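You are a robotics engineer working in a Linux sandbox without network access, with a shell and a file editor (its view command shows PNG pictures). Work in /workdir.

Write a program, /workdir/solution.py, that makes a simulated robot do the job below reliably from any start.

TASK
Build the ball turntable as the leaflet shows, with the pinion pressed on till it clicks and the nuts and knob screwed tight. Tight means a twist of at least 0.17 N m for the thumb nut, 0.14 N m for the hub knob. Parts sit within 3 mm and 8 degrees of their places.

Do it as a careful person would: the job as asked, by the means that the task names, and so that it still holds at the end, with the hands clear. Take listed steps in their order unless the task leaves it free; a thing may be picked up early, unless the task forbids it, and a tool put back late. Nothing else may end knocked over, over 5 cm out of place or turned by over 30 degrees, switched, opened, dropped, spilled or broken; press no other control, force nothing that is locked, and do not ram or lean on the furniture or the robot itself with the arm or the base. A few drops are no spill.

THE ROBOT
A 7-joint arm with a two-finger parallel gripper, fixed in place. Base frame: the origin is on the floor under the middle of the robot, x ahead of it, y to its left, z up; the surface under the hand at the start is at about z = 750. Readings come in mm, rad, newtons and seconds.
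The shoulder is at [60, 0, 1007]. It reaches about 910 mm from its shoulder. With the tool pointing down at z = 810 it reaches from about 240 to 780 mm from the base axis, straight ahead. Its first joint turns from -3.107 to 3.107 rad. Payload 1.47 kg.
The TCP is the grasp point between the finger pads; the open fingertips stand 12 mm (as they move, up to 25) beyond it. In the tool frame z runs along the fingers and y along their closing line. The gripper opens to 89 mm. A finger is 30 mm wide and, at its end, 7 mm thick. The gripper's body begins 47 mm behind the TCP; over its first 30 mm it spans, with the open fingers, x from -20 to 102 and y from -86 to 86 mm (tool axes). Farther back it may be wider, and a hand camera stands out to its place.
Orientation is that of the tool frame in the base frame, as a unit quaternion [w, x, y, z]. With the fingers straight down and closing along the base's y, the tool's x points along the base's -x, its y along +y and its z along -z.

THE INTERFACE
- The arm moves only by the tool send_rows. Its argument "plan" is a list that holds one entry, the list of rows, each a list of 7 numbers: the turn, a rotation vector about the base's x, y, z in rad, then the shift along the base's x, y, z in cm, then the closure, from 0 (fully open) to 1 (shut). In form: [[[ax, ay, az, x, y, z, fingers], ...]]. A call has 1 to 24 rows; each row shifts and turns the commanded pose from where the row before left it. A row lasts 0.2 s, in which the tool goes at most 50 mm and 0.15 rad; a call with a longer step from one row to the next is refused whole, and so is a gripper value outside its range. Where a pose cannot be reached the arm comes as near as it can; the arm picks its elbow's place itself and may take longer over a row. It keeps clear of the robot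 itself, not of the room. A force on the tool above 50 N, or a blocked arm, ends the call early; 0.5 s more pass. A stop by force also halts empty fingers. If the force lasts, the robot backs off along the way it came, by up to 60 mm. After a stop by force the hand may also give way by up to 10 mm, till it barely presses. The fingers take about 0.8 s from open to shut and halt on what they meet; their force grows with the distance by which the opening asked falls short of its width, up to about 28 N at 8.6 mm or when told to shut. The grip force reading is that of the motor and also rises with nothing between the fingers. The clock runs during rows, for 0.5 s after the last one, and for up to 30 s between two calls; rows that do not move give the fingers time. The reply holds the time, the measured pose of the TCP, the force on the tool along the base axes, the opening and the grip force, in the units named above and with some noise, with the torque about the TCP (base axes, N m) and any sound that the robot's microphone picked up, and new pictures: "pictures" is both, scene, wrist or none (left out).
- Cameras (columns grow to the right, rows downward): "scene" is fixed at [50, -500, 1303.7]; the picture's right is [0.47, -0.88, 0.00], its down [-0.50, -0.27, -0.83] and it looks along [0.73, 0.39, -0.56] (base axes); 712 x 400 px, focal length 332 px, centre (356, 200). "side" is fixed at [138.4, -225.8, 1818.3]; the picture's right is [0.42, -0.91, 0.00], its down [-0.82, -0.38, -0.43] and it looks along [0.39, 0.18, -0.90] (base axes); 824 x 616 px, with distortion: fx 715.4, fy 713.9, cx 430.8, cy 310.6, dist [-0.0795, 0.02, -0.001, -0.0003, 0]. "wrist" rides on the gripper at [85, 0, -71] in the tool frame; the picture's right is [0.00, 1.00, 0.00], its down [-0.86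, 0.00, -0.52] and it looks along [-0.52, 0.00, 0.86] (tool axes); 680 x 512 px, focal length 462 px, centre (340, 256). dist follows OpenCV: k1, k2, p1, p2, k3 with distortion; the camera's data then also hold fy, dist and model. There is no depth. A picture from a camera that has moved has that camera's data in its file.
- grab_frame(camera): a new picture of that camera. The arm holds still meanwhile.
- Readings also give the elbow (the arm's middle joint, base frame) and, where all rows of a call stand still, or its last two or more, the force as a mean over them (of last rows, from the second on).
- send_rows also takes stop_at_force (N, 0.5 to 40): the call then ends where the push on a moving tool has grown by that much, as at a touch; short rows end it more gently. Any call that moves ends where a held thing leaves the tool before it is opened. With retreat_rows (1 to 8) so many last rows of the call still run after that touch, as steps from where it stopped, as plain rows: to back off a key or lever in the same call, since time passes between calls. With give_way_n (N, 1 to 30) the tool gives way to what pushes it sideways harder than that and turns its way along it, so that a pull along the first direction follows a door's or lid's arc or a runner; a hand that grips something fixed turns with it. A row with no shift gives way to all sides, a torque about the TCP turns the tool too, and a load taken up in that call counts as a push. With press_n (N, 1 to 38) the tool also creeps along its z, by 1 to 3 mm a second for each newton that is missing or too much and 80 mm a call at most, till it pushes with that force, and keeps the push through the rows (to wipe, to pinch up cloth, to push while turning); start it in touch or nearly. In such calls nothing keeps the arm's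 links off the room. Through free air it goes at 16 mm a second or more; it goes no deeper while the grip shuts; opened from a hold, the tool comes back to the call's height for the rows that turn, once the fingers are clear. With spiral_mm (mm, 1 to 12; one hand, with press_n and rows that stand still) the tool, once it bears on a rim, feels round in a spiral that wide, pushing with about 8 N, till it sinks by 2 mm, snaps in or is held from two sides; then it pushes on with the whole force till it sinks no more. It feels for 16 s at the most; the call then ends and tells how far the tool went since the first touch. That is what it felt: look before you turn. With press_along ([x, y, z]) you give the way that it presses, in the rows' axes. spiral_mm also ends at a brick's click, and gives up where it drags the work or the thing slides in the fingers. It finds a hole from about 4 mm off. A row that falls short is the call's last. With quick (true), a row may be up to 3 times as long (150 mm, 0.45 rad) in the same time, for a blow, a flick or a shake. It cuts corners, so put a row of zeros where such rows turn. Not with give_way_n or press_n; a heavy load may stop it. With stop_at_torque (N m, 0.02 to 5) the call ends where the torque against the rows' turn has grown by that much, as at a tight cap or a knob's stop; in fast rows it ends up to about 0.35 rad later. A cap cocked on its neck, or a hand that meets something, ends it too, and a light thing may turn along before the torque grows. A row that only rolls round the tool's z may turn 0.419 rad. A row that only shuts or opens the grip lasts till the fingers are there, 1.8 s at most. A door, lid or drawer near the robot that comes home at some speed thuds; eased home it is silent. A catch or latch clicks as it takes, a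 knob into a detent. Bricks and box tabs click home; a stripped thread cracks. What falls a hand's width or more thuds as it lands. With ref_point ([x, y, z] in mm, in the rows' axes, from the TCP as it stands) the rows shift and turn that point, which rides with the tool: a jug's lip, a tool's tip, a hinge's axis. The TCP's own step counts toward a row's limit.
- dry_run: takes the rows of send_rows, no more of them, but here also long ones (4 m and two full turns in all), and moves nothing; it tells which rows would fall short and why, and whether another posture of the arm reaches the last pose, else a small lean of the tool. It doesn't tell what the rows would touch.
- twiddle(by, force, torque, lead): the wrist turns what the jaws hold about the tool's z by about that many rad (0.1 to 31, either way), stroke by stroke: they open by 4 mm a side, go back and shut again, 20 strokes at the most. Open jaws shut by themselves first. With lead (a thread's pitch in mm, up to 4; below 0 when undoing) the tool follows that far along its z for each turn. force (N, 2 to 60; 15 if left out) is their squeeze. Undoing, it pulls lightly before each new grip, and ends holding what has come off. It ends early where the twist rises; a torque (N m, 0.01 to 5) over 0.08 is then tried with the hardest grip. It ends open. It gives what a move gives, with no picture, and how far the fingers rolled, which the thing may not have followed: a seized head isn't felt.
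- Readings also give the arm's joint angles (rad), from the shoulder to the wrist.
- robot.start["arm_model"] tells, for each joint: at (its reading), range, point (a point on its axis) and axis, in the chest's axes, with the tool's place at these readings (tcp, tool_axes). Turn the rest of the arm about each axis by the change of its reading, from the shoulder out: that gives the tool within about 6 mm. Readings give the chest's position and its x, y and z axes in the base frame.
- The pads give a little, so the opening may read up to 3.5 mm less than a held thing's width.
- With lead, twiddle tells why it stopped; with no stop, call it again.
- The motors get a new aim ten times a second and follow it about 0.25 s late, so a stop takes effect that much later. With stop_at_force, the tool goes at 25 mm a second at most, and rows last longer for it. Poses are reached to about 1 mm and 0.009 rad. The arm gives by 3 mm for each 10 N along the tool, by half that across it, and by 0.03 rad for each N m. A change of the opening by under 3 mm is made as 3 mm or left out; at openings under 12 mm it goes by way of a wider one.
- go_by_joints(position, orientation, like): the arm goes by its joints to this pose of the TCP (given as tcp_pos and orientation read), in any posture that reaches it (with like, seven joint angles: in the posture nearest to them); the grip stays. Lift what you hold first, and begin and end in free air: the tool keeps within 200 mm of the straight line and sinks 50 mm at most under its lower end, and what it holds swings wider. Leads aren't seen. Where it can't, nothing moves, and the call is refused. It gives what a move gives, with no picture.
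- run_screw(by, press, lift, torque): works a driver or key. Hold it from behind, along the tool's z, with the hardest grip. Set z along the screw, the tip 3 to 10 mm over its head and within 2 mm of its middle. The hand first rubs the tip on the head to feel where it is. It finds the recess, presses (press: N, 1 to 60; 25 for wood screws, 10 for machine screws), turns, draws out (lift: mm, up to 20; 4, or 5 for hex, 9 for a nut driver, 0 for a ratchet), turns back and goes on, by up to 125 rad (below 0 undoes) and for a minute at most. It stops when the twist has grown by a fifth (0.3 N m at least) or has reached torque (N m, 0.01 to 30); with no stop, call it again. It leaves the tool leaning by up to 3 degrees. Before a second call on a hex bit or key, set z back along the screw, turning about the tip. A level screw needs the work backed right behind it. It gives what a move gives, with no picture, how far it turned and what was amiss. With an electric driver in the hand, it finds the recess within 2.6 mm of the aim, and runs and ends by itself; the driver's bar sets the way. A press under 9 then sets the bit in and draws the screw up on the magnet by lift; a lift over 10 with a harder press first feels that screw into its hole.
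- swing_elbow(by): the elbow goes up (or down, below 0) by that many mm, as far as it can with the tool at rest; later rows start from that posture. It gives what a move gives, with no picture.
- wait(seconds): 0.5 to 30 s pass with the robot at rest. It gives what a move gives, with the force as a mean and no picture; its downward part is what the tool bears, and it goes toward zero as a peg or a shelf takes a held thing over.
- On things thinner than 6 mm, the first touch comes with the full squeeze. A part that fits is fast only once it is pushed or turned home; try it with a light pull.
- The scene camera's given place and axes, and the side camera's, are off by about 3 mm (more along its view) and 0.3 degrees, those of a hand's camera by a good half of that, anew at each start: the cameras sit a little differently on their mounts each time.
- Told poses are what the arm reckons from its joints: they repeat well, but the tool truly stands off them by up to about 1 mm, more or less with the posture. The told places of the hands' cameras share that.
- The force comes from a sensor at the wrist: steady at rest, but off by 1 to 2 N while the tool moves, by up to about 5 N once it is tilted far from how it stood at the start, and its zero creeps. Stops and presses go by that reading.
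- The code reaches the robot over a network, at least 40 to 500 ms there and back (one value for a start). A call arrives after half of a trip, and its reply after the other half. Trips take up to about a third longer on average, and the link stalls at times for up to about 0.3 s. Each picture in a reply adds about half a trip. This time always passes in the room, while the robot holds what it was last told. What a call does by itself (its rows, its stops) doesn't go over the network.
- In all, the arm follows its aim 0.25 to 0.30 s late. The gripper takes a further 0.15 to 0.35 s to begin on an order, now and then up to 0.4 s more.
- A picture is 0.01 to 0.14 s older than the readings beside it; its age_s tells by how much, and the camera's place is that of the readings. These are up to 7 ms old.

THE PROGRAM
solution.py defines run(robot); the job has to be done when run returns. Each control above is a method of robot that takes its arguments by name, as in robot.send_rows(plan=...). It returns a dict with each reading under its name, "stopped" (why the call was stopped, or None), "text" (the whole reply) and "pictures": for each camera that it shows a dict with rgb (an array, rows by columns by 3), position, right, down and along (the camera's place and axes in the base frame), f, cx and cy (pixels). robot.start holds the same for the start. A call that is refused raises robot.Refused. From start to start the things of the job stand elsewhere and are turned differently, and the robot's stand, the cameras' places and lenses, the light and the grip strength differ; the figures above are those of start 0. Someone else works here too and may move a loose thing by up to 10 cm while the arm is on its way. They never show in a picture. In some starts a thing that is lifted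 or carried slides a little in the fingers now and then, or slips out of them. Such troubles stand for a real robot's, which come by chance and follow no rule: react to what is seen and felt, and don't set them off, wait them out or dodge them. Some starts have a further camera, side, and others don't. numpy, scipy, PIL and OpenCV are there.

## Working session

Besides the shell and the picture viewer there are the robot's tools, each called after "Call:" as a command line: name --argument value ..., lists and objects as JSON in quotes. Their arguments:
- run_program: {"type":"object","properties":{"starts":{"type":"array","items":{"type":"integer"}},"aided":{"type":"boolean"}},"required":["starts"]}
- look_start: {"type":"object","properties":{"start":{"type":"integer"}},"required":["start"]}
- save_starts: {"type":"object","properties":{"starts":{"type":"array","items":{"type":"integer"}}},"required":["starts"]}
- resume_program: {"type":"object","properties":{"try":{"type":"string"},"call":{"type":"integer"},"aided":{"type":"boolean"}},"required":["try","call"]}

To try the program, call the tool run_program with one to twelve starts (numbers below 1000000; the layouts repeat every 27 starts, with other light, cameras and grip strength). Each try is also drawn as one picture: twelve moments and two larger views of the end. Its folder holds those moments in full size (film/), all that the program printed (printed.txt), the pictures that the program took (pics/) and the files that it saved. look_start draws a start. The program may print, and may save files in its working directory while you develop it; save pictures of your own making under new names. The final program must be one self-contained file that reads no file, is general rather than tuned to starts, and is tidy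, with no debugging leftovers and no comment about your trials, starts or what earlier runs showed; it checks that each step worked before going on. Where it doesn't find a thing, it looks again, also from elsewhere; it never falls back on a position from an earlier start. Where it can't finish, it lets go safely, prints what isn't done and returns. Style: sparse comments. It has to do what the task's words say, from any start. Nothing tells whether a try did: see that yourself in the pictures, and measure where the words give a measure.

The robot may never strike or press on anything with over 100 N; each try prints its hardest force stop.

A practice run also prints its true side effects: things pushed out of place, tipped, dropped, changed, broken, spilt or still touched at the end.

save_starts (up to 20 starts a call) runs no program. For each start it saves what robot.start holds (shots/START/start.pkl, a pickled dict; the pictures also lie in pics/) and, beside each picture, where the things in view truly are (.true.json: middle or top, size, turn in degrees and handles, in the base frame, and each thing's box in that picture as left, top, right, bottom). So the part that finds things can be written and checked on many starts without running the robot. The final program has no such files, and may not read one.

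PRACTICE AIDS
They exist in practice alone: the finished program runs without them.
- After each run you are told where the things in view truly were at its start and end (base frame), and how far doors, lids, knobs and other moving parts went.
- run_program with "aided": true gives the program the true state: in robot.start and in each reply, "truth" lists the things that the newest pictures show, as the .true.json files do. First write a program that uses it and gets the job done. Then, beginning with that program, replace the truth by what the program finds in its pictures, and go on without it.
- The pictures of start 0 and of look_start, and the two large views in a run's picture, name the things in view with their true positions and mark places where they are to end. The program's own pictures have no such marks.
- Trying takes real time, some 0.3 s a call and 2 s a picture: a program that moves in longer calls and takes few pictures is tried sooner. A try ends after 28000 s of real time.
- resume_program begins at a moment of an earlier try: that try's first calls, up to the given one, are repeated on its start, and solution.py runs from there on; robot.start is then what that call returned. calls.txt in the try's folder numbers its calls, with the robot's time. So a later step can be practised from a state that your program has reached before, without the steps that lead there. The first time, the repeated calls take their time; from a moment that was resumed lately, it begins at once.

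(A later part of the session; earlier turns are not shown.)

```bash
cd /workdir && cat src/g_find.py src/h_plan.py
```

```text
# ------------------------------------------------------------ finding the parts

WORKSPACE = (230, 860), (-580, 620)
# In the base's frame: the mat, and the corners of the leaflet, the bin and the wall's foot.
MAT_CORNERS = vec(-122, -358), vec(147, 320)
LEAFLET = [(x, y, z - 18) for y in (-270, 280) for x, z in ((155, 0), (300, 255), (330, 0))]
PLATE_BOX = list(itertools.product((-58, 58), (-102, 89), (-12, 8)))
BIN = list(itertools.product((-135, 185), (-640, -428), (-18, 64)))
WALL = list(itertools.product((-400, 420), (-850, -650), (-18,)))


def hiders(things, kind, pose):
    return [(t.kind.shape, t.pose) for t in things
            if norm((t.pose.p - pose.p)[:2]) < t.kind.radius + kind.radius + 60]


def overlap(a, b):
    small, large = sorted((a, b), key=lambda thing: thing.kind.radius)
    points = small.pose(small.kind.cloud[::5])
    return max(large.kind.shape.contains(large.pose.inv()(points + dz * UP), 1).mean()
               for dz in (-20, -10, 0, 10)) > 0.12


def showing(views, point):
    return [view for view in views if view.shows(view.project(point[None]))[0]]


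def colour_share(kind, pose, views, others):
    """How much of the part's upper side has its colour, against what is usual."""
    points = kind.cloud[::1 + len(kind.cloud) // 400]
    points = pose(points[~kind.shape.hides(points, 1e4 * pose.R[2], 0.2)])
    shares = [0.0]
    for view in views:
        seen = view.shows(view.project(points))
        for shape, where in others:
            seen &= ~shape.hides(where.inv()(points), where.inv()(view.eye), 0)
        if seen.mean() > 0.3:
            shares.append(sample(view.coloured(kind.colour), view.project(points[seen])).mean())
    return min(max(shares) / kind.share, 1.0)


def turnings(kind, pose, step, about):
    """The pose at all those turns about the vertical that show other edges."""
    repeats, reach = kind.repeats, kind.radius
    if pose.tilt > 0.6 and pose.tilt < PI - 0.3:
        repeats, reach = 1 + kind.flips, max(kind.radius, kind.height / 2)
    count = int(np.ceil(2 * PI * reach / repeats / step / 1.5)) if repeats else 1
    return [pose.turned(about_z(2 * PI * k / count / max(repeats, 1)), about)
            for k in range(count)]


def tooth_turns(kind, pose):
    steps = np.arange(4) * PI / 2 / kind.repeats if kind.shape.toothless else [0]
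    return [pose @ upright((0, 0, 0), a) for a in steps]


def judged(kind, pose, views, others):
    edges = scan(kind.shape, [pose], views, others=others)[1]
    return Thing(kind, pose, edges * colour_share(kind, pose, views, others) ** 2)


def refine(kind, pose, views, others):
    """The thing as it fits best near this pose: resting level, unless it is plainly tilted."""
    def fitted(start, slack, handicap):
        sigma = (3, 3, 2, slack, slack, 0.1)
        pose = fit(kind.shape, start, views, sigma, others, reaches=(5, 4, 3, 2, 1.5, 1.5)).pose
        thing = judged(kind, pose, views, others)
        thing.merit -= handicap
        return thing

    rest = min(kind.tilts + (PI,) * kind.flips, key=lambda tilt: abs(tilt - pose.tilt))
    top = UP * kind.shape.points[:, 2].mean() if rest == 0 and kind is not BALL else kind.middle
    level = pose.turned(turn(unit(np.cross(UP, pose.R[:, 2])) * (rest - pose.tilt)), top)
    found = [fitted(level, 0.004, 0)]
    if kind is BALL or kind is TUBE and rest != PI / 2:
        return found[0]
    found.append(fitted(pose if abs(rest - pose.tilt) > 0.03 else found[0].pose, 0.1, 0.015))
    if 0.05 < found[-1].merit < 0.45 and rest == 0 and kind.radius < 40:
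        poses = [p.turned(turn(tilt * about_z(a)[0]), top) for p in tooth_turns(kind, level)
                 for tilt in (0.2, 0.4) for a in np.arange(8) * PI / 4]
        tilted, _ = scan(kind.shape, poses, views[-1:], grid(4, 1), others)
        found.append(fitted(tilted, 0.1, 0.03))
    return max(found, key=lambda thing: thing.merit)


def locate(kind, poses, views, others):
    """The thing near one of these poses: found in the first view, then by its depth in all."""
    pose, _ = scan(kind.shape, poses, views[:1], grid(12, 0.75), others)
    if len(views) > 1:
        depths = np.arange(-7, 7.1)[:, None] * unit(views[0].eye - pose(kind.middle))
        shifts = np.vstack([grid(3.5, 0.7) + depth for depth in depths])
        pose, _ = scan(kind.shape, tooth_turns(kind, pose), views, shifts, others)
    thing = refine(kind, pose, views, others)
    if kind is MOTOR:
        thing.pose = facing(thing.pose, views)
    if kind in (NUT, KNOB) and thing.pose.tilt > 2.4:  # only its collar tells that it's inverted
        collar = scan(kind.shape.under, [thing.pose], views, grid(0.7, 0.35))[1]
        thing.merit *= np.clip(collar / 0.13, 0, 2)
    return thing


def facing(motor, views):
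    """The motor's pose turned so that its connector is where the pictures show one."""
    def evidence(pose, view):
        shown = len(view.visible(CONNECTOR, pose, body)[0]) / len(CONNECTOR.points)
        return scan(CONNECTOR, [pose], [view], grid(1, 0.5), body)[1] - 0.25 * shown

    body = [(Shape().box((-21, -21, 0), (21, 21, 23)), motor)]
    poses = [motor @ upright((0, 0, 0), k * PI / 2) for k in range(4)]
    return max(poses, key=lambda pose: sum(evidence(pose, view) for view in views))


def glimpses(kind, tilt, view, ignored):
    """Rough poses on the mat's level, with merits, from a top-down warp of the picture."""
    step = np.clip(kind.radius / 12, 1.5 if kind.repeats else 1, 3)
    blurred = kind.shape.toothless and not tilt
    rest, shape = kind.resting(tilt), kind.shape.toothless if blurred else kind.shape
    points, tangents = shape.seen_from(1e4 * rest.R[2])
    shown = ~shape.hides(points, 1e4 * rest.R[2], -0.25)
    level = np.percentile(rest(points[shown])[:, 2], 55, method="nearest")
    shown &= abs(rest(points)[:, 2] - level) < 8

    corners = view.on_plane(view.size * [(0, 0), (0, 1), (1, 0), (1, 1)], MAT + level)
    xs, ys = (np.arange(max(corners[:, k].min(), low), min(corners[:, k].max(), high), step)
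              for k, (low, high) in enumerate(WORKSPACE))
    uv = view.project(np.stack(np.meshgrid(xs, ys, MAT + level), -1)[:, :, 0])
    usable = cv2.erode(view.free, np.ones((5, 5), np.uint8), borderValue=0)
    for hull in ignored:
        view.blank(usable, hull)
    usable = np.float32(sample(usable, uv))
    blur = (step - 0.95) * view.f / (view.eye[2] - MAT)
    field = edge_field(sample(cv2.GaussianBlur(view.rgb, (0, 0), blur), uv)) * usable[..., None]
    tint = usable * sample(view.coloured(kind.colour), uv)
    tint = cv2.GaussianBlur(tint, (0, 0), 0.4 * min(kind.radius, 30) / step)

    poses = [rest] if blurred else turnings(kind, rest, step, kind.middle)
    half, merits = int(max(kind.radius, kind.height) / step) + 2, []
    for pose in poses:
        kernel = np.zeros((2, 2 * half + 1, 2 * half + 1), np.float32)
        col, row = np.int32(np.round(pose(points[shown])[:, :2] / step + half)).T
        expected = -doubled(unit((tangents[shown] @ pose.R.T)[:, :2])) / shown.sum()
        for k in (0, 1):
            np.add.at(kernel[k], (row, col), expected[:, k])
        merits.append(sum(cv2.filter2D(field[..., k], -1, kernel[k], borderType=cv2.BORDER_CONSTANT)
                          for k in (0, 1)))
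    merit = np.max(merits, axis=0) * np.minimum(tint / kind.share, 1)
    merit *= np.hypot(*np.meshgrid(xs - SHOULDER[0], ys)) < 840
    peaks = (merit > 0.12) & (merit == cv2.dilate(merit, np.ones((9, 9), np.uint8)))
    for row, col in zip(*np.nonzero(peaks)):
        pose = poses[np.argmax([m[row, col] for m in merits])]
        spot = vec(xs[col], ys[row], MAT + level)
        yield merit[row, col], Pose(pose.p + spot - level * UP, pose.R), spot, view


def candidates(kind, views, floor, known=(), ignored=(), most=7, tipped=False):
    """Things of this kind that the views may show, the likeliest first."""
    found = []
    for tilt in kind.tilts if tipped or kind is TUBE else (0,):
        rough, spots = [g for view in views for g in glimpses(kind, tilt, view, ignored)], []
        for merit, pose, spot, view in sorted(rough, key=lambda glimpse: -glimpse[0]):
            if len(spots) == most or any(norm(spot - s) < 0.5 * kind.radius + 9 for s in spots):
                continue
            spots.append(spot)
            ray = (view.eye - spot) / (view.eye - spot)[2]
            pose = Pose(pose.p + (floor(spot) - MAT) * ray, pose.R)
            others = hiders(known, kind, pose)
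            pose, _ = scan(kind.shape, tooth_turns(kind, pose), [view], grid(3, 1), others)
            seen = [v for v in showing(views, spot) if v is not view] + [view]
            if len(seen) > 1:
                pose, _ = scan(kind.shape, [pose], seen, np.arange(-7.5, 14, 1.5)[:, None] * ray,
                               others)
            thing = refine(kind, pose, seen, others)
            if kind.shape.toothless and not tilt:  # teeth blur from afar
                thing.merit = max(thing.merit, merit - 0.42)
            sunk = floor(thing.pose.p) - thing.pose(kind.cloud)[:, 2].min()
            thing.merit *= 1 - np.clip((sunk - 8) / 6, 0, 0.7) * (kind is not BASE)
            found.append(thing)
    return sorted(found, key=lambda thing: -thing.merit)


# ------------------------------------------------------------------- planning

KEEP_OUT = np.vstack([
    [(155 + 0.57 * z, y, z - 18) for z in range(0, 260, 10) for y in range(-270, 280, 10)],
    [(x, -635, z) for x in range(-400, 420, 15) for z in range(-18, 600, 15)],
    Shape().box(np.min(BIN, axis=0), np.max(BIN, axis=0)).surface(7)])
FLIP = turn((PI, 0, 0))


def hand_boxes(gap):
    """The half of the hand with y > 0, as boxes in the tool frame."""
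    y, tip = gap / 2, fingertip(gap)
    return [((-16, y, tip - 20), (16, y + 7, tip)), ((-16, y, tip - 42), (16, y + 14, tip - 17)),
            ((-19, y + 4, -80), (19, y + 34, tip - 42)), ((-22, 0, -80), (102, 50, -47)),
            ((-50, 0, -300), (110, 60, -77))]


def clearance(tool, boxes, cloud):
    P = tool.inv()(cloud)
    P[:, 1] = abs(P[:, 1])
    P = P[(abs(P[:, 0] - 20) < 130) & (P[:, 1] < 130)]
    gaps = [norm(np.maximum(np.maximum(low - P, P - high), 0)).min(initial=30)
            for low, high in boxes]
    return min(gaps)


def hand_corners(gap):
    """The points of the hand that come nearest to the table; the body's have a margin."""
    tips = [(x, side * (gap / 2 + y), fingertip(gap) - back) for side in (-1, 1) for y in (0, 7, 14)
            for x, back in ((-15, 3), (-12, 0), (0, 0), (12, 0), (15, 3))]
    return np.array(tips + [(x, side * high[1], high[2] + 4) for low, high in hand_boxes(gap)[2:]
                            for x in (low[0] - 4, high[0] + 4) for side in (-1, 1)])


def spins(count):
    return [upright((0, 0, 0), a) for a in np.arange(count) * 2 * PI / count]


def right_way_up(kind, pose):
    """The poses that look the same as this one and are fit to start from."""
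    flipped = pose @ Pose(2 * kind.middle, FLIP)
    return [p for p in (pose, flipped) if p.tilt < 2.2] if kind.flips else [pose]


def grasps(kind, tilt, goal):
    """Tool poses in the part's frame, each with a cost, to take it from one tilt to another."""
    tip = fingertip(kind.width)
    if goal and abs(tilt - goal) < 0.4:
        for side, lean in itertools.product((-1, 1), (0, -0.4, 0.4)):
            R = DOWN @ turn((0, side * PI / 2 + lean, 0))
            yield Pose(UP * np.mean(kind.grip) - R @ (0, 0, tip - 0.2 * kind.width), R), 0
        return
    end = Pose(UP * sum(kind.grip), FLIP) if tilt > 2.4 else Pose()
    leans = (0.5, 0.65, 0.8, 0.95, 1.1) if abs(tilt - goal) > 1.1 else (0, 0.2, 0.4, 0.6)
    for lean, shift, offset, height in itertools.product(
            sorted({*leans, *np.negative(leans)}), (0, -6, 6, -9, 9), kind.offsets,
            np.arange(kind.grip[0], kind.grip[1] - 3.4, 2.4)):
        R = DOWN @ turn((0, lean, 0))
        tool = end @ Pose(vec(offset, 0, height) - R @ (shift, 0, tip), R)
        if tool([(-15, 0, tip), (15, 0, tip)])[:, 2].min() >= kind.ledge:
            yield tool, 40 * abs(lean) + 0.4 * abs(shift) + 0.8 * (height - kind.grip[0])


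def posture_cost(tool):
    """Infinite where the arm can't go; else least with the fingers down and room to spare."""
    lean, spare = np.arccos(np.clip(-tool.R[2, 2], -1, 1)), spare_reach(raised(tool, 30))
    if lean > 1.25 or spare < 0 or norm(tool((0, 0, -247))[:2]) < 265:
        return np.inf
    roll, bend, wrist = wrist_joints(tool)
    bent = np.sin(bend) * np.cos(roll)
    if bent < 0.1 or abs(wrist) > 2.8:
        return np.inf
    inward = -tool.R[:2, 2] @ unit((tool.p - SHOULDER)[:2])
    return (10 * (lean + max(inward, 0)) + 30 * max(0.35 - bent, 0) + 0.2 * max(15 - spare, 0)
            + max(abs(wrist) - 1.8, 0))


def room_cost(room):
    return np.inf if room < 1.5 else 30 / room - 1


def angle_between(a, b):
    return np.arccos(np.clip((np.sum(a.R * b.R) - 1) / 2, -1, 1))


class Trouble(Exception):
    """A step went wrong and has to be tried afresh."""


class Seat:
    """Where a part belongs on another; it enters from so high and may drop the last bit."""

    def __init__(self, kind, on=None, at=(0, 0), z=0, entry=0, turns=24, drops=(0,), pitch=0,
                 tilt=0):
        self.kind, self.on, self.at, self.entry = kind, on, vec(*at, z), entry
        self.turns, self.drops, self.pitch, self.tilt = turns, drops, pitch, tilt
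        self.thing, self.tried = None, False

    def target(self):
        under = self.on.thing.pose if self.on else Pose()
        return upright(under.p, under.yaw) @ Pose(self.at)

    def ways(self, hold):
        """The poses, in the target's frame, in which a part so held may come to rest."""
        if not self.tilt:
            return spins(self.turns)
        roll = upright((0, 0, 0), np.arctan2(hold.R[1, 0], hold.R[1, 1]))
        return [spin @ self.kind.resting(self.tilt) @ roll @ side
                for spin in spins(self.turns) for side in spins(2)]

    def holds(self, thing):
        target = self.target()
        miss = thing.pose.p - target.p
        turned = wrap(thing.pose.yaw - target.yaw, 2 * PI / self.turns) if self.turns < 24 else 0
        return (norm(miss[:2]) < 2.5 and abs(miss[2]) < 2.9 and abs(turned) < 0.09
                and thing.pose.tilt < 0.09)


def leaflet():
    """The seats, in the order of the leaflet's steps."""
    base = Seat(BASE)
    motor = Seat(MOTOR, base, CRADLE, 0, 8, turns=1)
    platter = Seat(PLATTER, base, AXLE, 72, 26, turns=3)
    stands = [Seat(STAND, platter, at, 5.7, 4) for at in BOSSES]
    return [base, Seat(BEARING, base, AXLE, 28, 70, drops=(0, 4, 8, 12)), motor,
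            Seat(DOUBLE_GEAR, base, (0, 0), 27.3, 24), Seat(PINION, motor, (0, 0), 27, 10.5),
            Seat(BIG_GEAR, base, AXLE, 35, 63),
            *[Seat(TUBE, base, at, 0, 56, drops=(0, 4, 8, 12, 20, 30, 40)) for at in STUDS],
            Seat(BRIDGE, base, (0, 0), 46, 10, turns=2, drops=(1, 3)),
            *[Seat(NUT, base, at, 51, 6, pitch=1.0) for at in STUDS], platter,
            Seat(KNOB, platter, (0, 0), 20, 7, pitch=1.25), *stands,
            *[Seat(BALL, stand, (0, 0), 27.9, 3) for stand in stands]]


class Bench:
    """What is known of the things on the table, and where that leaves room for the hand."""

    def __init__(self):
        self.seats = leaflet()
        self.things, self.shunned = [], []
        self.held = self.hold = None

    @property
    def base(self):
        return self.seats[0].thing

    def others(self, thing=None):
        return [t for t in self.things if t is not thing and t is not self.held]

    def loose(self, kind):
        return [t for t in self.things if t.kind is kind and not t.placed]

    def wanted(self, kind):
        return sum(seat.kind is kind and not seat.thing for seat in self.seats)

    def cloud(self, near, radius=220, without=None):
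        parts = [t.pose(t.kind.cloud) for t in self.others(without)]
        cloud = np.vstack(parts + [self.base.pose(KEEP_OUT)])
        return cloud[norm(cloud[:, :2] - near[:2]) < radius]

    def floor(self, points, margin=0.0):
        xy = self.base.pose.inv()(points)[..., :2]
        on = [np.all((xy + margin > low) & (xy - margin < high), axis=-1)
              for low, high in ((PLATE_BOX[0][:2], PLATE_BOX[-1][:2]), MAT_CORNERS)]
        return np.select(on, [PLATE, MAT], TABLE)

    def grounded(self, tool, corners):
        points = tool(corners)
        return (points[:, 2] - self.floor(points, 3)).min() < 1.2

    def route(self, start, goal, gaps):
        """Up, across and down, no higher than the things on the way call for."""
        boxes = [box for gap in gaps for box in hand_boxes(gap)]
        if self.held:
            P = self.hold(self.held.kind.cloud)
            boxes.append(((P[:, 0].min(), 0, P[:, 2].min()),
                          (P[:, 0].max(), abs(P[:, 1]).max(), P[:, 2].max())))
        cloud = self.cloud((start.p + goal.p) / 2, norm(goal.p - start.p) / 2 + 220)[::2]
        lowest = max(start.p[2], goal.p[2])
        for z in np.arange(lowest, max(lowest + 1, 1100), 15):
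            ends = [within_reach(raised(pose, z - pose.p[2])) for pose in (start, goal)]
            if all(clearance(pose, boxes, cloud) > 14 for pose in between(*ends, 20)):
                break
        return [*ends, goal]

    def overlook(self, point, near, pitch=0.5, distance=170):
        """A tool pose, turned much like near, with the camera on the point; at 0.5 from above."""
        cloud, best = self.cloud(point)[::2], (np.inf, None)
        for spin, lean, extra in itertools.product(spins(12), (0.5, 0.25, 0), (0, 50, 100)):
            R = spin.R @ DOWN @ turn((0, lean, 0))
            tool = Pose(point - R @ LENS((0, -0.1 * distance, distance + extra)), R)
            cost = (posture_cost(tool) + 40 * abs(lean - pitch) + 0.06 * extra
                    + 2 * angle_between(tool, near))
            if cost < best[0] and clearance(tool, hand_boxes(OPEN), cloud) > 15:
                best = (cost, tool)
        if not best[1]:
            raise Trouble("it is out of reach")
        return best[1]

    def placing(self, seat, hold, cloud, slack=0.0):
        """The cheapest way to bring a part so held to its seat: cost, its pose there, drop."""
        kind, target, best = seat.kind, seat.target(), (np.inf, None, 0)
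        boxes = hand_boxes(kind.width) + hand_boxes(kind.width + 7)[:3]
        corners, liked = hand_corners(kind.width), -2 if seat.on else azimuth(target.p) - PI / 2
        for drop, way in itertools.product(seat.drops, seat.ways(hold)):
            tool = raised(target @ way, drop) @ hold.inv()
            cost = posture_cost(tool) + drop + 0.7 * abs(wrap(yaw_and_lean(tool)[0] - liked))
            if (cost < best[0] and spare_reach(raised(tool, seat.entry + 10 - drop)) > 0
                    and not self.grounded(tool, corners)):
                cost += room_cost(clearance(tool, boxes, cloud) + slack)
                best = min(best, (cost, way, drop), key=lambda option: option[0])
        return best

    def grasp_options(self, thing, seat, near):
        kind = thing.kind
        shunned = [tool for tool in self.shunned if norm(tool.p - thing.middle) < 70]
        for pose in right_way_up(kind, thing.pose):
            sides = spins(kind.sides or 24)
            if 0.7 < pose.tilt < 2.4:
                level = np.arctan2(pose.R[2, 1], pose.R[2, 0])
                sides = [upright((0, 0, 0), level + side + roll)
                         for side in (0, PI) for roll in (0, -0.25, 0.25, -0.5, 0.5)]
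            for index, (grasp, cost) in enumerate(grasps(kind, pose.tilt, seat.tilt)):
                if seat.pitch and grasp.R[2, 2] > -0.999:
                    continue
                for side in sides:
                    tool = pose @ side @ grasp
                    extra = posture_cost(tool) + 1.5 * angle_between(tool, near) + sum(
                        15 * max(0, 1 - angle_between(tool, other)) for other in shunned)
                    yield cost + extra, index, pose, tool

    def plan_grasp(self, thing, seat, near):
        """How to take the thing so that it can go to the seat: its pose, the tool's, the opening."""
        kind, best, placings = thing.kind, (np.inf,), {}
        cloud, around = (self.cloud(p, without=thing) for p in (thing.pose.p, seat.target().p))
        corners = np.vstack([hand_corners(kind.width), hand_corners(kind.width + 18)])
        for cost, index, pose, tool in sorted(self.grasp_options(thing, seat, near),
                                              key=lambda option: option[0]):
            if cost >= best[0]:
                break
            if self.grounded(tool, corners):
                continue
            room, opening = min(
                (room_cost(clearance(tool, hand_boxes(gap) + hand_boxes(kind.width)[:2], cloud))
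                 + extra, gap) for gap, extra in ((kind.width + 18, 0), (kind.width + 9, 3)))
            if cost + room < best[0]:
                key = index if seat.turns == 24 else id(tool)
                if key not in placings:
                    placings[key] = self.placing(seat, tool.inv() @ pose, around)[0]
                if cost + room + placings[key] < best[0]:
                    best = (cost + room + placings[key], pose, tool, opening)
        return best[1:]

    def spare_seat(self, thing, tilt=0):
        """A free place on the bare table to set a part down."""
        def merit(spot):
            room = norm((self.cloud(spot, without=thing) - spot)[:, :2]).min(initial=200)
            return min(room, thing.kind.radius + 90) - 0.02 * norm(spot - thing.pose.p)

        spot = max((self.base.pose((x, y, 0)) for x in (-175, -205) for y in range(-200, 300, 30)),
                   key=merit)
        return Seat(thing.kind, None, spot[:2], TABLE, 5, drops=(0, 2, 5), tilt=tilt)

    def plan(self, thing, seat, near):
        """The thing's next stop and the grasp for it; it turns by a quarter at the most each time."""
        kind = thing.kind
        tilt = min(pose.tilt for pose in right_way_up(kind, thing.pose))
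        stops = [seat] if tilt < 1.1 or kind is TUBE else []
        stops += [self.spare_seat(thing, rest) for rest in kind.tilts[:2] if abs(rest - tilt) < 2.2]
        for stop in stops:
            grasp = self.plan_grasp(thing, stop, near)
            if grasp:
                return stop, *grasp
        raise Trouble("there is no way to take it")
```

```bash
cd /workdir && cat src/i_hand.py
```

```text
# -------------------------------------------------------------------- the job

class Fitter(Bench):
    def __init__(self, robot):
        super().__init__()
        self.arm = Arm(robot)
        self.lens = LENS
        self.doubts = []
        self.surveys = self.searches = 0

    # Looking

    def look(self, *goals):
        return View(self.arm.move(*goals, rest=2, picture=True), self.lens)

    def go(self, goal, gap=None):
        """Goes there over whatever is in the way and takes a picture."""
        arm, step = self.arm, 22 if self.held else 48
        for again in (False, True):
            if again or arm.awry and not self.held:
                arm.straighten()
            up, *rest = self.route(arm.aim, goal, [arm.gap] + [gap] * (gap is not None))
            rows = arm.rows_to(up, step)
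            if gap is not None:
                arm.open_to(gap)
            rows += [row for pose in rest for row in arm.rows_to(pose, step)]
            reply = arm.send(rows + arm.still(2), picture=True)
            self.check_grip()
            if reply["stopped"]:
                break
            if norm(arm.pose.p - goal.p) < 4 and angle_between(arm.pose, goal) < 0.05:
                return View(reply, self.lens)
        raise Trouble("the arm didn't get there")

    def views_of(self, point):
        """A picture from over the point and then, if asked for, a slanting one from elsewhere."""
        yield self.go(self.overlook(point, self.arm.aim), OPEN)
        yield self.go(self.overlook(point, Pose(R=about_z(2)) @ self.arm.aim, 0), OPEN)

    def survey(self):
        """Pictures of the whole table, each time from other places."""
        arm, (dx, dy) = self.arm, ((0, 0), (-60, 50), (40, -50))[self.surveys % 3]
        poses = [camera_at(vec(520 + dx, 0.65 * y + 60 + dy, 1180), (550, y, TABLE))
                 for y in (420, 210, 0, -210, -400)]
        self.surveys += 1
        if self.base:
            return [self.go(pose, OPEN) for pose in poses[::1 if arm.aim.p[1] > 0 else -1]]
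        arm.grip(OPEN)
        arm.by_joints(poses[0])
        views = [self.look(pose) for pose in poses]
        self.lens = lens_from_fingers(views)
        for view in views:
            view.calibrate(self.lens)
        return views

    def find_base(self):
        views = self.survey()
        for base in candidates(BASE, views, lambda p: PLATE, most=4)[:3]:
            view = self.look(hand(base.pose.p + 200 * UP, -PI / 2),
                             hand(base.pose.p + (0, 20, 140), -PI / 2))
            pose, _ = scan(BASE.shape, [base.pose], [view], grid(5, 0.7))
            found = fit(BASE.shape, pose, [view], (3, 3, 2, 0.003, 0.003, 0.02))
            if found.support > 0.6:
                base.pose, base.placed = found.pose, True
                self.things, self.seats[0].thing = [base], base
                return self.list_parts(views)
        raise Trouble("it is nowhere to be seen")

    def list_parts(self, views, on_base=False):
        """Takes the likeliest things in the views for the parts that are still to go on."""
        placed = [t for t in self.things if t.placed]
        ignored = [self.base.pose(hull)
                   for hull in [LEAFLET, BIN, WALL] + [PLATE_BOX] * (not on_base)]
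        found = [t for t in self.things if not t.placed]
        for thing in found:
            thing.merit = min(thing.merit, 0.35)
        for kind in {seat.kind: 0 for seat in self.seats if not seat.thing}:
            for thing in candidates(kind, views, self.floor, placed, ignored,
                                    tipped=self.surveys > 1):
                if thing.merit > 0.13:
                    thing.merit *= 0.5 ** sum(k is kind and norm(p - thing.middle) < 12
                                              for k, p in self.doubts)
                    found.append(thing)
        self.things = placed
        for thing in sorted(found, key=lambda t: -t.merit):
            if (len(self.loose(thing.kind)) < self.wanted(thing.kind)
                    and not any(overlap(thing, other) for other in self.things[1:])):
                self.things.append(thing)

    def close_survey(self):
        views = []
        for k, (y, x) in enumerate(itertools.product((-330, -170, -10, 150, 310), (-170, 80))):
            point = self.base.pose((x, y, 0))
            try:
                views.append(self.go(self.overlook(point, hand(point, 2.0 * k), 0.5, 290), OPEN))
            except Trouble:
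                continue
        return views

    def choose(self, kind):
        """The likeliest loose part of this kind; if one is missing, it is looked for first."""
        if len(self.loose(kind)) < self.wanted(kind):
            self.searches += 1
            self.list_parts(self.survey())
            if self.searches % 3 == 0 or not self.loose(kind):
                self.list_parts(self.close_survey(), on_base=True)
        if not self.loose(kind):
            raise Trouble("it is nowhere to be seen")
        return max(self.loose(kind), key=lambda thing: thing.merit)

    def hiding(self, thing, view):
        held = [(self.held.kind.shape, view.tool @ self.hold)] if self.held else []
        return hiders(self.others(thing), thing.kind, thing.pose) + held

    def measure(self, thing, views):
        """Brings a loose thing's pose up to date; tells whether the last view still shows it.

        A thing that can tip over is tried in each of the ways that it may rest.
        """
        kind, others = thing.kind, self.hiding(thing, views[-1])
        best = locate(kind, tooth_turns(kind, thing.pose), views, others)
        bar = best.merit + (0.02 if len(views) > 1 else 0.08)
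        for rest in map(kind.resting, kind.tilts if len(kind.tilts) > 1 else ()):
            spot = views[0].on_plane(views[0].project(thing.middle),
                                     self.floor(thing.middle) + rest(kind.middle)[2])
            rest.p += spot - rest(kind.middle)
            other = locate(kind, turnings(kind, rest, 1.2, kind.middle), views, others)
            if other.merit > bar:
                best, bar = other, other.merit
        if min(best.merit, scan(kind.shape, [best.pose], views[-1:], others=others)[1]) < 0.2:
            return False
        thing.pose = best.pose
        return True

    def follow(self, thing, view):
        """Fits a thing that hardly moves to a new picture, which has its own small errors."""
        found = fit(thing.kind.shape, thing.pose, [view], (0.8, 0.8, 0.4, 0.002, 0.002,
                    0.002 if thing is self.base else 0.02), self.hiding(thing, view))
        if found.count > 40 and found.support > 0.4:
            thing.pose = found.pose
        return found

    def measure_hold(self, view):
        """Where the part is in the hand; it may have slid between the fingers."""
        shape, tool = self.held.kind.shape, view.tool
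        down = unit(-UP + tool.R[:, 1] * tool.R[2, 1])
        (_, same), (slid, merit) = (
            scan(shape, [tool @ self.hold], [view], np.arange(*span, 0.4)[:, None] * down)
            for span in ((-1.2, 1.3), (-6, 14)))
        prior = tool.inv() @ slid if merit > same + 0.06 else self.hold
        found = fit(shape, prior, [view], (1, 0.3, 0.6, 0.005, 0.02, 0.05), in_hand=True)
        if found.support > 0.35:
            self.hold = found.pose
        return found

    def at_seat(self, seat, views):
        """The part as the views show it at its seat, or hung up above it."""
        kind, target = seat.kind, seat.target()
        others = hiders([t for t in self.things if t.placed], kind, target)
        shifts = np.vstack([grid(1.6, 0.8) + z * UP for z in np.arange(-1, seat.entry + 6)])
        pose, _ = scan(kind.shape, turnings(kind, target, 0.8, UP), views, shifts, others)
        thing = refine(kind, pose, views, others)
        if kind is MOTOR:
            thing.pose = facing(thing.pose, views)
        return thing

    def find_at(self, seat, *views):
        """Looks from two places whether a part is at the seat, and notes it."""
        middle = seat.target()(seat.kind.middle)
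        for view in self.views_of(middle):
            views += (view,)
            if len(views) > 1:
                thing = self.at_seat(seat, views[-2:])
                if thing.merit > 0.25 and (seat.pitch or seat.holds(thing)):
                    break
        self.things = [t for t in self.things if t.placed or norm((t.middle - middle)[:2]) > 8]
        if thing.merit > 0.25:
            self.things.append(thing)
            return thing

    # Handling

    def check_grip(self):
        arm = self.arm
        if self.held and "left the tool" in arm.stopped:
            arm.send(arm.still(4))
        if self.held and arm.gap < self.held.kind.shut + 1.5:
            self.things.remove(self.held)
            self.held = None
            raise Trouble("it slipped out of the fingers")

    def sight(self, thing):
        for view in self.views_of(thing.middle):
            if self.measure(thing, [view]):
                return view
        raise Trouble("it isn't where it was seen")

    def approach(self, thing, seat):
        """Measures the thing and brings the hand before it; gives its next stop and the grasp."""
        arm, views = self.arm, [self.sight(thing)]
        while len(views) < 6:
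            stop, thing.pose, tool, opening = self.plan(thing, seat, arm.aim)
            depth = fingertip(opening) - tool.inv()(thing.pose(thing.kind.cloud))[:, 2].min()
            ready = backed(tool, depth + 12)
            if norm(ready.p - arm.aim.p) < 12 and angle_between(ready, arm.aim) < 0.2:
                arm.open_to(opening)
                arm.move(ready)
                return stop, tool
            views.append(self.go(ready, opening))
            if not self.measure(thing, views):
                break
        raise Trouble("it isn't where it was seen")

    def take(self, thing, tool):
        arm, kind, ready, opening = self.arm, thing.kind, self.arm.aim, self.arm.gap
        self.shunned.append(tool)
        arm.move(backed(tool, 10), tool, step=10, stop_at_force=6)
        why = "the hand met something"
        if not arm.stopped:
            arm.grip(kind.shut)
            why = "the fingers missed it"
            if (kind.shut + 1.5 if kind.shut else kind.width - 4) < arm.gap < kind.width + 4:
                planned, reached = tool.inv() @ thing.pose, arm.pose.inv() @ thing.pose
                self.hold = Pose((reached.p[0], planned.p[1], reached.p[2]), planned.R)
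                arm.move(raised(arm.aim, 10), step=5, stop_at_force=15)
                why = "it is stuck"
                if "force" not in arm.stopped:
                    self.held = thing
                    view = self.look(raised(arm.aim, 15))
                    self.check_grip()
                    return self.measure_hold(view)
            arm.grip(opening)
        arm.move(ready, step=10)
        raise Trouble(why)

    def pick(self, thing, seat):
        """Takes the thing; gives the seat, or the stop on the way there, that it is held for."""
        try:
            stop, tool = self.approach(thing, seat)
            self.take(thing, tool)
            return stop
        except Trouble:
            if thing in self.things:
                self.things.remove(thing)
                self.doubts.append((thing.kind, thing.middle))
            raise

    def line_up(self, seat):
        """Brings the part just over its seat; gives its height there and the drop."""
        _, way, drop = self.placing(seat, self.hold, self.cloud(seat.target().p), 1.3)
        if not way:
            raise Trouble("there is no room for the hand")
        view = self.go(raised(seat.target() @ way, seat.entry + 10) @ self.hold.inv())
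        self.measure_hold(view)
        if seat.on:
            self.follow(seat.on.thing, view)
        tool = seat.target() @ way @ self.hold.inv()
        self.arm.settle(raised(tool, seat.entry + 2.5), 0.35 if seat.on else 2)
        self.check_grip()
        return self.arm.pose.p[2] - tool.p[2], drop

    def height_over(self, seat):
        view = self.look()
        self.check_grip()
        self.measure_hold(view)
        return (view.tool(self.hold.p) - seat.target().p)[2]

    def let_go(self):
        thing, self.held = self.held, None
        thing.pose = self.arm.pose @ self.hold
        self.arm.grip(thing.kind.width + 9)

    def back_off(self):
        self.arm.move(backed(self.arm.aim, 12), step=4)
        return self.look(within_reach(backed(self.arm.aim, 28)))

    def slide_on(self, seat):
        arm = self.arm
        for _ in range(3):
            height, drop = self.line_up(seat)
            for _ in range(2):
                touched = arm.lower(height - drop + 1, 3, 5)
                height = self.height_over(seat)
                if touched and height > drop + 1.5:
                    arm.press(8, 6, spiral_mm=3)
                    height = self.height_over(seat)
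                if height < drop + 1.5:
                    break
            if height < max(drop + 2.5, seat.entry - 15):
                return self.let_go()
            arm.move(raised(arm.aim, seat.entry + 6 - height), step=5)
        raise Trouble("it doesn't go on")

    def lay_on(self, seat):
        height, drop = self.line_up(seat)
        self.arm.lower(height - drop + 1, 1.5, 3)
        self.check_grip()
        self.let_go()

    def start_thread(self, seat):
        height, _ = self.line_up(seat)
        if not self.arm.lower(height + 8, 1, 4) or self.height_over(seat) > seat.entry + 2.5:
            raise Trouble("it doesn't meet its thread")
        self.held.pose, self.held = self.arm.pose @ self.hold, None
        self.arm.twiddle(by=6, lead=seat.pitch, force=20, torque=TIGHT)

    def free_yaw(self, thing, point, gap):
        """The hand straight down at the point, turned so that it has the most room."""
        cloud = self.cloud(point, without=thing)
        return min((hand(point, yaw) for yaw in np.arange(12) * PI / 6), key=lambda tool: (
            posture_cost(tool) + room_cost(clearance(tool, hand_boxes(gap), cloud))
            + 3 * max(abs(wrist_joints(tool)[2]) - 1, 0) + angle_between(tool, self.arm.aim)))

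    def tighten(self, thing, seat):
        """Turns the part down, with the pads over its whole rim, till the twist is reached."""
        arm, kind = self.arm, thing.kind
        for _ in range(5):
            z = max(thing.pose.p[2], seat.target().p[2]) + kind.grip[0] + fingertip(kind.width)
            tool = self.free_yaw(thing, vec(*thing.pose.p[:2], z), kind.width + 12)
            self.go(raised(tool, kind.height + 8), kind.width + 12)
            arm.move(tool, step=5, stop_at_force=5)
            if arm.pose.p[2] > z + 3:
                break
            if "torque asked for" in arm.twiddle(by=31, lead=seat.pitch, force=20, torque=TIGHT):
                return
            found = self.at_seat(seat, [self.look()])
            if found.merit > 0.25:
                thing.pose = found.pose
        self.back_off()
        raise Trouble("it doesn't get tight")

    def press_home(self, thing):
        """Pushes on the part's top with shut fingers till it clicks."""
        arm, top = self.arm, thing.pose.p + UP * (thing.kind.height + fingertip(0))
        tool = self.free_yaw(thing, top - 2 * UP, 0)
        for force in (22, 30, 38):
            if "snap" in arm.heard:
                return
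            self.go(raised(tool, 18), 0)
            arm.settle(raised(tool, 8), 0.8)
            if arm.lower(11, 1, 4):
                arm.press(force, 12)
            arm.move(raised(tool, 18), step=5)
        if "snap" not in arm.heard:
            print("No click was heard from the pinion, though it was pressed hard.")

    def bring(self, thing, seat):
        for _ in range(4):
            stop = self.pick(thing, seat)
            if stop is seat:
                seat.tried, self.arm.heard = True, ""
                place = self.lay_on if seat.kind is BALL else self.slide_on
                return self.start_thread(seat) if seat.pitch else place(seat)
            self.lay_on(stop)
            self.back_off()
        raise Trouble("it can't be taken the right way up")

    def fit_part(self, seat):
        thing = self.find_at(seat) if seat.tried else None
        if not thing or not (seat.pitch or seat.holds(thing)):
            self.bring(thing or self.choose(seat.kind), seat)
            thing = self.find_at(seat, self.back_off())
        if thing and seat.pitch:
            self.tighten(thing, seat)
            thing = self.find_at(seat, self.back_off())
        if not thing or not seat.holds(thing):
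            raise Trouble("it doesn't sit right")
        if seat.kind is PINION:
            self.press_home(thing)
        thing.placed, seat.thing = True, thing

    def complete(self, seat):
        """Fills the seat; on a second call, checks that it still is filled."""
        if seat.thing:
            seat.thing.placed, seat.thing = False, None
        self.searches, self.shunned = 0, []
        for _ in range(12):
            try:
                return self.find_base() if seat.kind is BASE else self.fit_part(seat)
            except Trouble as trouble:
                why = f"{seat.kind.name}: {trouble}"
                print(why)
                self.free_hand()
        raise Trouble(why)

    def free_hand(self):
        try:
            if self.held:
                self.lay_on(self.spare_seat(self.held))
                self.back_off()
        except Trouble:
            if self.held:
                self.arm.lower(self.arm.pose.p[2] - TABLE, 5, 4)
                self.let_go()
                self.back_off()


def run(robot):
    fitter = Fitter(robot)
    try:
        for seat in fitter.seats + [s for s in fitter.seats if s.kind is BALL]:
            fitter.complete(seat)
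        print("The turntable is built.")
    except (Trouble, robot.Refused) as why:
        fitter.free_hand()
        left = ", ".join(seat.kind.name for seat in fitter.seats if not seat.thing)
        print(f"Stopped at {why}. Not done: {left}.")
    fitter.arm.move(within_reach(raised(fitter.arm.aim, max(1030 - fitter.arm.aim.p[2], 0))))
```

```bash
cd /workdir && cat rp.py t9.py t10.py devtail.py ed.py tr.sh x_drop.py; ls runs | tail -30
```

```text
import sys,pickle; sys.path.insert(0,'/workdir')
import sol
from sol import *
import dv
from devrun import readlog
from montage import mont
np.set_printoptions(suppress=True,linewidth=200,precision=2)
KINDS={k.name:k for k in vars(sol).values() if isinstance(k,Kind)}
def P(po): return f'{po.p.round(1)} t{np.degrees(rotvec(leaning(po.R[:,2]*np.sign(po.R[2,2]+1e-9))))[:2].round(1)} y{np.degrees(po.yaw if po.R[2,2]>0 else Pose(R=po.R@DOWN).yaw):.1f}'+(' INV' if po.R[2,2]<-.1 else '')
class Run:
    def __init__(s,run,start):
        s.dir=f'/workdir/runs/{run}_start{start}'
        s.raw={d['n']:d for d in pickle.load(open(s.dir+'/log.pkl','rb'))}
        s.states=pickle.load(open(s.dir+'/states.pkl','rb'))
        s.lens=Pose(*s.states[-1]['lens'])
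    def view(s,n):
        d=s.raw[n]; w=d['pictures']['wrist']
        if 'png' in w: w['rgb']=cv2.imdecode(w.pop('png'),1)[:,:,::-1].copy()
        return dv.mkview(d,s.lens)
    def bench(s,n,what=None):
        """state last recorded at or before call n (not a trouble state)"""
        st=[x for x in s.states if x['n']<=n and not x['what'].startswith('trouble') and (what is None or x['what']==what)][-1]
        b=Fitter.__new__(Fitter); Bench.__init__(b); b.lens=s.lens; b.doubts=[]
        for name,p,R,placed,merit in st['things']:
            t=Thing(KINDS[name],Pose(p,R),merit); t.placed=placed; b.things.append(t)
        for seat in b.seats:
            c=[t for t in b.things if t.placed and t.kind is seat.kind and not any(x.thing is t for x in b.seats)]
            if c and (not seat.on or seat.on.thing):
                t=min(c,key=lambda t:norm(t.pose.p-seat.target().p)) if seat.on else c[0]
                if not seat.on or norm(t.pose.p-seat.target().p)<10: seat.thing=t
        if st['held'] is not None: b.held=b.things[st['held']]; b.hold=Pose(*st['hold'])
        return b
def crop(v,p,half=30,size=300,items=(),text=''):
    uv=v.project(np.array(p,float)[None])[0]; s=v.f/((p-v.eye)@v.camera.R[:,2]); h=half*s; k=size/2/h
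    M=np.array([[k,0,size/2-k*uv[0]],[0,k,size/2-k*uv[1]]])
    im=cv2.warpAffine(v.raw[:,:,::-1].copy(),M,(size,size),flags=cv2.INTER_CUBIC)
    for j,(sh,po) in enumerate(items):
        Pn,_=v.visible(sh,po)
        for u in v.project(po(Pn))@M[:,:2].T+M[:,2]: cv2.circle(im,(int(u[0]*16),int(u[1]*16)),14,[(255,0,255),(0,255,0),(255,255,0)][j%3],-1,cv2.LINE_AA,4)
    cv2.putText(im,text,(3,14),0,.45,(0,0,255),1)
    return im
def nearest(b,kind,p): return min([t for t in b.things if t.kind is kind],key=lambda t:norm(t.middle[:2]-p[:2]))
from rp import *
import time
def load(c):
    vs=[]
    for d in c['raw']:
        d=dict(d); w=dict(d['pictures']['wrist'])
        if 'png' in w: w['rgb']=cv2.imdecode(w.pop('png'),1)[:,:,::-1].copy()
        d['pictures']={'wrist':w}; vs.append(dv.mkview(d,Pose(*c['lens'])))
    b=Fitter.__new__(Fitter); Bench.__init__(b)
    b.things=[Thing(KINDS[n],Pose(p,R)) for n,p,R in c['others']]; b.seats[0].thing=Thing(BASE,Pose(*c['base']))
    return b,vs,KINDS[c['name']]
CASES=pickle.load(open('t8.pkl','rb'))
def hyps(b,kind,p,views):
    out=[]
    for tilt in kind.tilts:
        rest=kind.resting(tilt); z=b.floor(p)+rest(kind.middle)[2]
        spot=views[0].on_plane(views[0].project(p[None]),z)[0]
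        pose=Pose(rest.p+spot-rest(kind.middle),rest.R)
        others=hiders(b.things,kind,pose)
        poses=tooth_turns(kind,pose) if not tilt else turnings(kind,pose,1.5,kind.middle)
        pose,_=scan(kind.shape,poses,views,grid(9,0.8),others)
        t=refine(kind,pose,views,others)
        f=fit(kind.shape,t.pose,views,(1e-3,)*6,others,reaches=(1.5,))
        out.append((t,f))
    return out
if __name__=='__main__':
  ims=[]
  for c in CASES:
    if not eval(sys.argv[1]): continue
    b,vs,kind=load(c); s=f"{c['run']} {c['s']} {c['ns'][1]} {c['name'][-5:]} {c['t']:.2f}"
    for views in (vs[:1],vs):
        H=hyps(b,kind,c['p'],views)
        s+=' |'+' '.join(f"{'*' if abs(tl-c['t'])<.05 else ''}{t.merit*100:.0f}/{f.support*100:.0f}" for tl,(t,f) in zip(kind.tilts,H))
    print(s,flush=True)
    if c['t']:
        t=H[int(np.argmin(abs(np.array(kind.tilts)-c['t'])))][0]
        ims+=[crop(v,t.middle,25,190,[(kind.shape,t.pose)],f"{c['s']} {c['ns'][1]}") for v in vs]
  if ims: mont(ims,'pics/x.png',8)
from t9 import *
import collections
bad=0
for c in CASES:
    if not eval(sys.argv[1]): continue
    b,vs,kind=load(c); b.held=None
    # start from the wrong (upright) guess for tipped, as after a survey
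    t=Thing(kind,Pose(c['p']-kind.middle)); res=[]
    for n in (1,2):
        ok=b.measure(t,vs[:n]); res.append((ok,round(t.pose.tilt,2)))
    good=ok and abs(t.pose.tilt-c['t'])<0.35
    s=''
    if c['t']:
        b.things.append(t); seat=next(x for x in b.seats if x.kind is kind)
        for x in b.seats[1:]:
            if x.kind in(MOTOR,PLATTER): x.thing=Thing(x.kind,x.target())
        t0=time.time()
        try:
            stop,pose,tool,op=b.plan(t,seat,vs[-1].tool); h=tool.inv()@pose
            s=f"{'seat' if stop is seat else stop.tilt} lean {np.arccos(-tool.R[2,2]):.2f} rel {np.arccos(abs(h.R[2,2])):.2f} hold {h.p.round(1)} {time.time()-t0:.1f}s"
        except Trouble: s='NO PLAN'
    if c['t'] or not good or abs(res[0][1]-c['t'])>.35: print(c['run'],c['s'],c['ns'],c['name'],round(c['t'],2),res,'' if good else 'BAD',s,flush=True)


# ======== DEV TAIL ========
import sys,pickle,time,traceback
np.set_printoptions(suppress=True,linewidth=200,precision=1)
def log(*a): open('log.txt','a').write(' '.join(str(x) for x in a)+'\n')
def P(po): return f'{po.p} t{np.degrees(rotvec(leaning(po.R[:,2]*np.sign(po.R[2,2]+1e-9))))[:2]} y{np.degrees(po.yaw if po.R[2,2]>0 else Pose(R=po.R@DOWN).yaw):.1f}'+(' INV' if po.R[2,2]<-.1 else '')
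class Rec:
    def __init__(s,robot): s.r=robot; s.start=robot.start; s.Refused=robot.Refused; s.n=0; s.log=[]
    def __getattr__(s,name):
        f=getattr(s.r,name)
        def g(**k):
            s.n+=1; rep=f(**k); s.last=rep
            o=' '.join(f'{a[:7]}={b}' for a,b in k.items() if a not in('plan','position','orientation','like','press_along','pictures'))
            ex=' '.join(f'{a}={rep[a]}' for a in ('heard','fingers rolled','the tool went since the first touch') if a in rep)
            st=str(rep['stopped'] or '').replace('the force on the tool changed by as much as was asked','force').split('; the commanded')[0].replace('stopped in ','')
            log(f"  #{s.n}",name.replace('send_rows',''),len(k['plan'][0]) if 'plan' in k else '',o,'pic' if 'pictures' in k else '',f"t={rep['time']:.0f}",np.array(rep['tcp_pos']),'F',np.array(rep['ft_force']),'gap',rep['finger_gap'],'STOP '+st[:170] if st else '',ex)
            if rep.get('pictures') and 'wrist' in rep['pictures']:
                d={a:b for a,b in rep.items() if a!='pictures'}
                w=dict(rep['pictures']['wrist']); w['png']=cv2.imencode('.png',w.pop('rgb')[:,:,::-1])[1]
                d['pictures']={'wrist':w}; d['n']=s.n; s.log.append(d)
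            return rep
        return g
CALLS=[]
def pk(t): return (t.kind.name,t.pose.p,t.pose.R,t.placed,t.merit)
def state(b,what): CALLS.append(dict(n=b.arm.robot.n,what=what,lens=(b.lens.p,b.lens.R),things=[pk(t) for t in b.things],held=b.things.index(b.held) if b.held else None,hold=(b.hold.p,b.hold.R) if b.held else None))
def wrapm(name,after=None,before=None):
    f=getattr(Fitter,name)
    def g(s,*a,**k):
        if before: before(s,*a,**k)
        t0=time.process_time()
        try: r=f(s,*a,**k)
        except Trouble as e:
            if not getattr(e,'seen',0): e.seen=1; log('TROUBLE in',name,e); state(s,'trouble '+name)
            raise
        if after: after(s,r,*a,**k)
        state(s,name); return r
    setattr(Fitter,name,g)
LAST=[None]; _locate=locate
def locate(*a):
    LAST.append(_locate(*a)); return LAST[-1]
wrapm('measure',lambda s,r,t,*a:log('    meas' if r else '    MISS',t.kind.name,P(LAST[0].pose if not r else t.pose),f'tilt {t.pose.tilt:.2f} m',*[f'{x.merit:.2f}' for x in LAST]),lambda *a:LAST.clear())
wrapm('follow',lambda s,r,t,*a:log('    follow',t.kind.name,P(r.pose),f'sup {r.support:.2f} n {r.count}'))
wrapm('measure_hold',lambda s,r,v:log('    hold',r.pose.p,f'sup {r.support:.2f} n {r.count}','world',P(v.tool@r.pose)))
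wrapm('at_seat',lambda s,r,seat,v:log('    at_seat',r.kind.name,r.pose.p-seat.target().p,P(r.pose),f'm {r.merit:.2f}'))
wrapm('list_parts',lambda s,r,*a,**k:log('LIST','; '.join(f"{t.kind.name[-6:]} {t.middle.round().astype(int)} t{np.degrees(t.pose.tilt):.0f} m{t.merit:.2f}" for t in s.things if not t.placed)))
wrapm('line_up',lambda s,r,seat:log(f'    lined up, height {r[0]:.1f} drop',r[1],'tool',P(s.arm.pose)))
wrapm('height_over',lambda s,r,seat:log(f'    height {r:.1f}'))
wrapm('plan_grasp',lambda s,r,t,seat,*a:log('    plan',P(r[1]),r[2],'' if seat.on else f'spare {seat.at} {seat.tilt:.2f}') if r else log('    NO PLAN'))
wrapm('complete',lambda s,r,seat:log('DONE',seat.kind.name,f't={s.arm.reply["time"]:.0f} cpu={time.process_time():.0f}'),lambda s,seat:log('==',seat.kind.name))
for nm in ('approach','take','pick','go','slide_on','start_thread','tighten','lay_on','find_at','choose','bring','fit_part','check_grip'): wrapm(nm)
_run=run
def run(robot):
    robot=Rec(robot)
    try: _run(robot)
    except Exception: log(traceback.format_exc()); print('CRASH',traceback.format_exc()[-600:])
    pickle.dump(robot.log,open('log.pkl','wb')); pickle.dump(CALLS,open('states.pkl','wb'))
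def sub(path,a,b,cnt=1):
    path='/workdir/src/'+path
    s=open(path).read(); assert a in s,(path,a); open(path,'w').write(s.replace(a,b,cnt))
def cut(path,a,b,new):
    path='/workdir/src/'+path
    s=open(path).read(); i=s.index(a); j=s.index(b,i) if b else len(s); open(path,'w').write(s[:i]+new+s[j:])
# usage: tr.sh run start [before] [after] [nth]
f=runs/$1_start$2/log.txt
n=$(grep -n TROUBLE $f | sed -n "${5:-1}p" | cut -d: -f1)
a=$((n-${3:-8})); [ $a -lt 1 ] && a=1
echo "--- start $2"; sed -n "${a},$((n+${4:-0}))p" $f | cut -c1-${W:-200}

def drop_test(f,thing,h,rng):
    seat=next(s for s in f.seats if s.kind is thing.kind)
    stop=f.spare_seat(thing)
    try:
        f.pick(thing,stop)
        spots=[f.base.pose((rng.uniform(-220,110),rng.uniform(-330,300),0)) for _ in range(60)]
        spot=max(spots,key=lambda p:min(norm((f.cloud(p,without=thing)-p)[:,:2]).min(initial=200),70)-0.05*norm((p-thing.pose.p)[:2]))
        spot[2]=MAT+h
        d=about_z(rng.uniform(0,7))[0]
        goal=Pose(spot-25*d-f.arm.aim.R@f.hold.p,f.arm.aim.R)
        f.go(within_reach(goal))
        f.arm.open_to(thing.kind.width+25); f.held=None; f.things.remove(thing)
        f.arm.move(Pose(f.arm.aim.p+60*d,f.arm.aim.R),step=15,rest=3)
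        spot[2]=MAT
        f.arm.move(raised(f.arm.aim,60))
        v=f.go(f.overlook(spot,f.arm.aim,0.5,300),OPEN)
        ign=[f.base.pose(x) for x in (LEAFLET,BIN,WALL)]
        c=[t for t in candidates(thing.kind,[v],f.floor,f.things,ign,tipped=True) if not any(overlap(t,o) for o in f.things[1:])]
        n=f.arm.robot.n
        if c:
            t=c[0]; f.things.append(t); t.placed=True
            for v in f.views_of(t.middle): pass
            log('DROP',thing.kind.name,h,n,f.arm.robot.n,'at',spot[:2],'found',t.middle,f'tilt {t.pose.tilt:.2f} m {t.merit:.2f}')
        else: log('DROP',thing.kind.name,h,n,'at',spot[:2],'not found')
    except Trouble as e:
        log('FAILED',thing.kind.name,e); f.free_hand()
def _run(robot):
    f=Fitter(robot); f.complete(f.seats[0]); rng=np.random.default_rng(int(abs(f.things[3].pose.p[0])*1000))
    ts=[t for k in (NUT,KNOB,PINION,STAND,BEARING,DOUBLE_GEAR,TUBE,BALL) for t in f.loose(k)]
    for i,t in enumerate(ts[:-1]):
        if t in f.things: drop_test(f,t,rng.choice([50,120]),rng)
    log('SURVEY',robot.n); f.things=f.things[:1]; f.list_parts(f.survey())
017_start33
017_start34
017_start35
017_start36
017_start37
017_start41
017_start48
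017_start50
017_start51
017_start52
018_start35
018_start48
019_start35
019_start62
020_start56
020_start57
020_start60
020_start61
020_start63
020_start64
020_start68
020_start75
020_start77
020_start78
020_start79
020_start89
021_start0
021_start11
021_start4
021_start5
```

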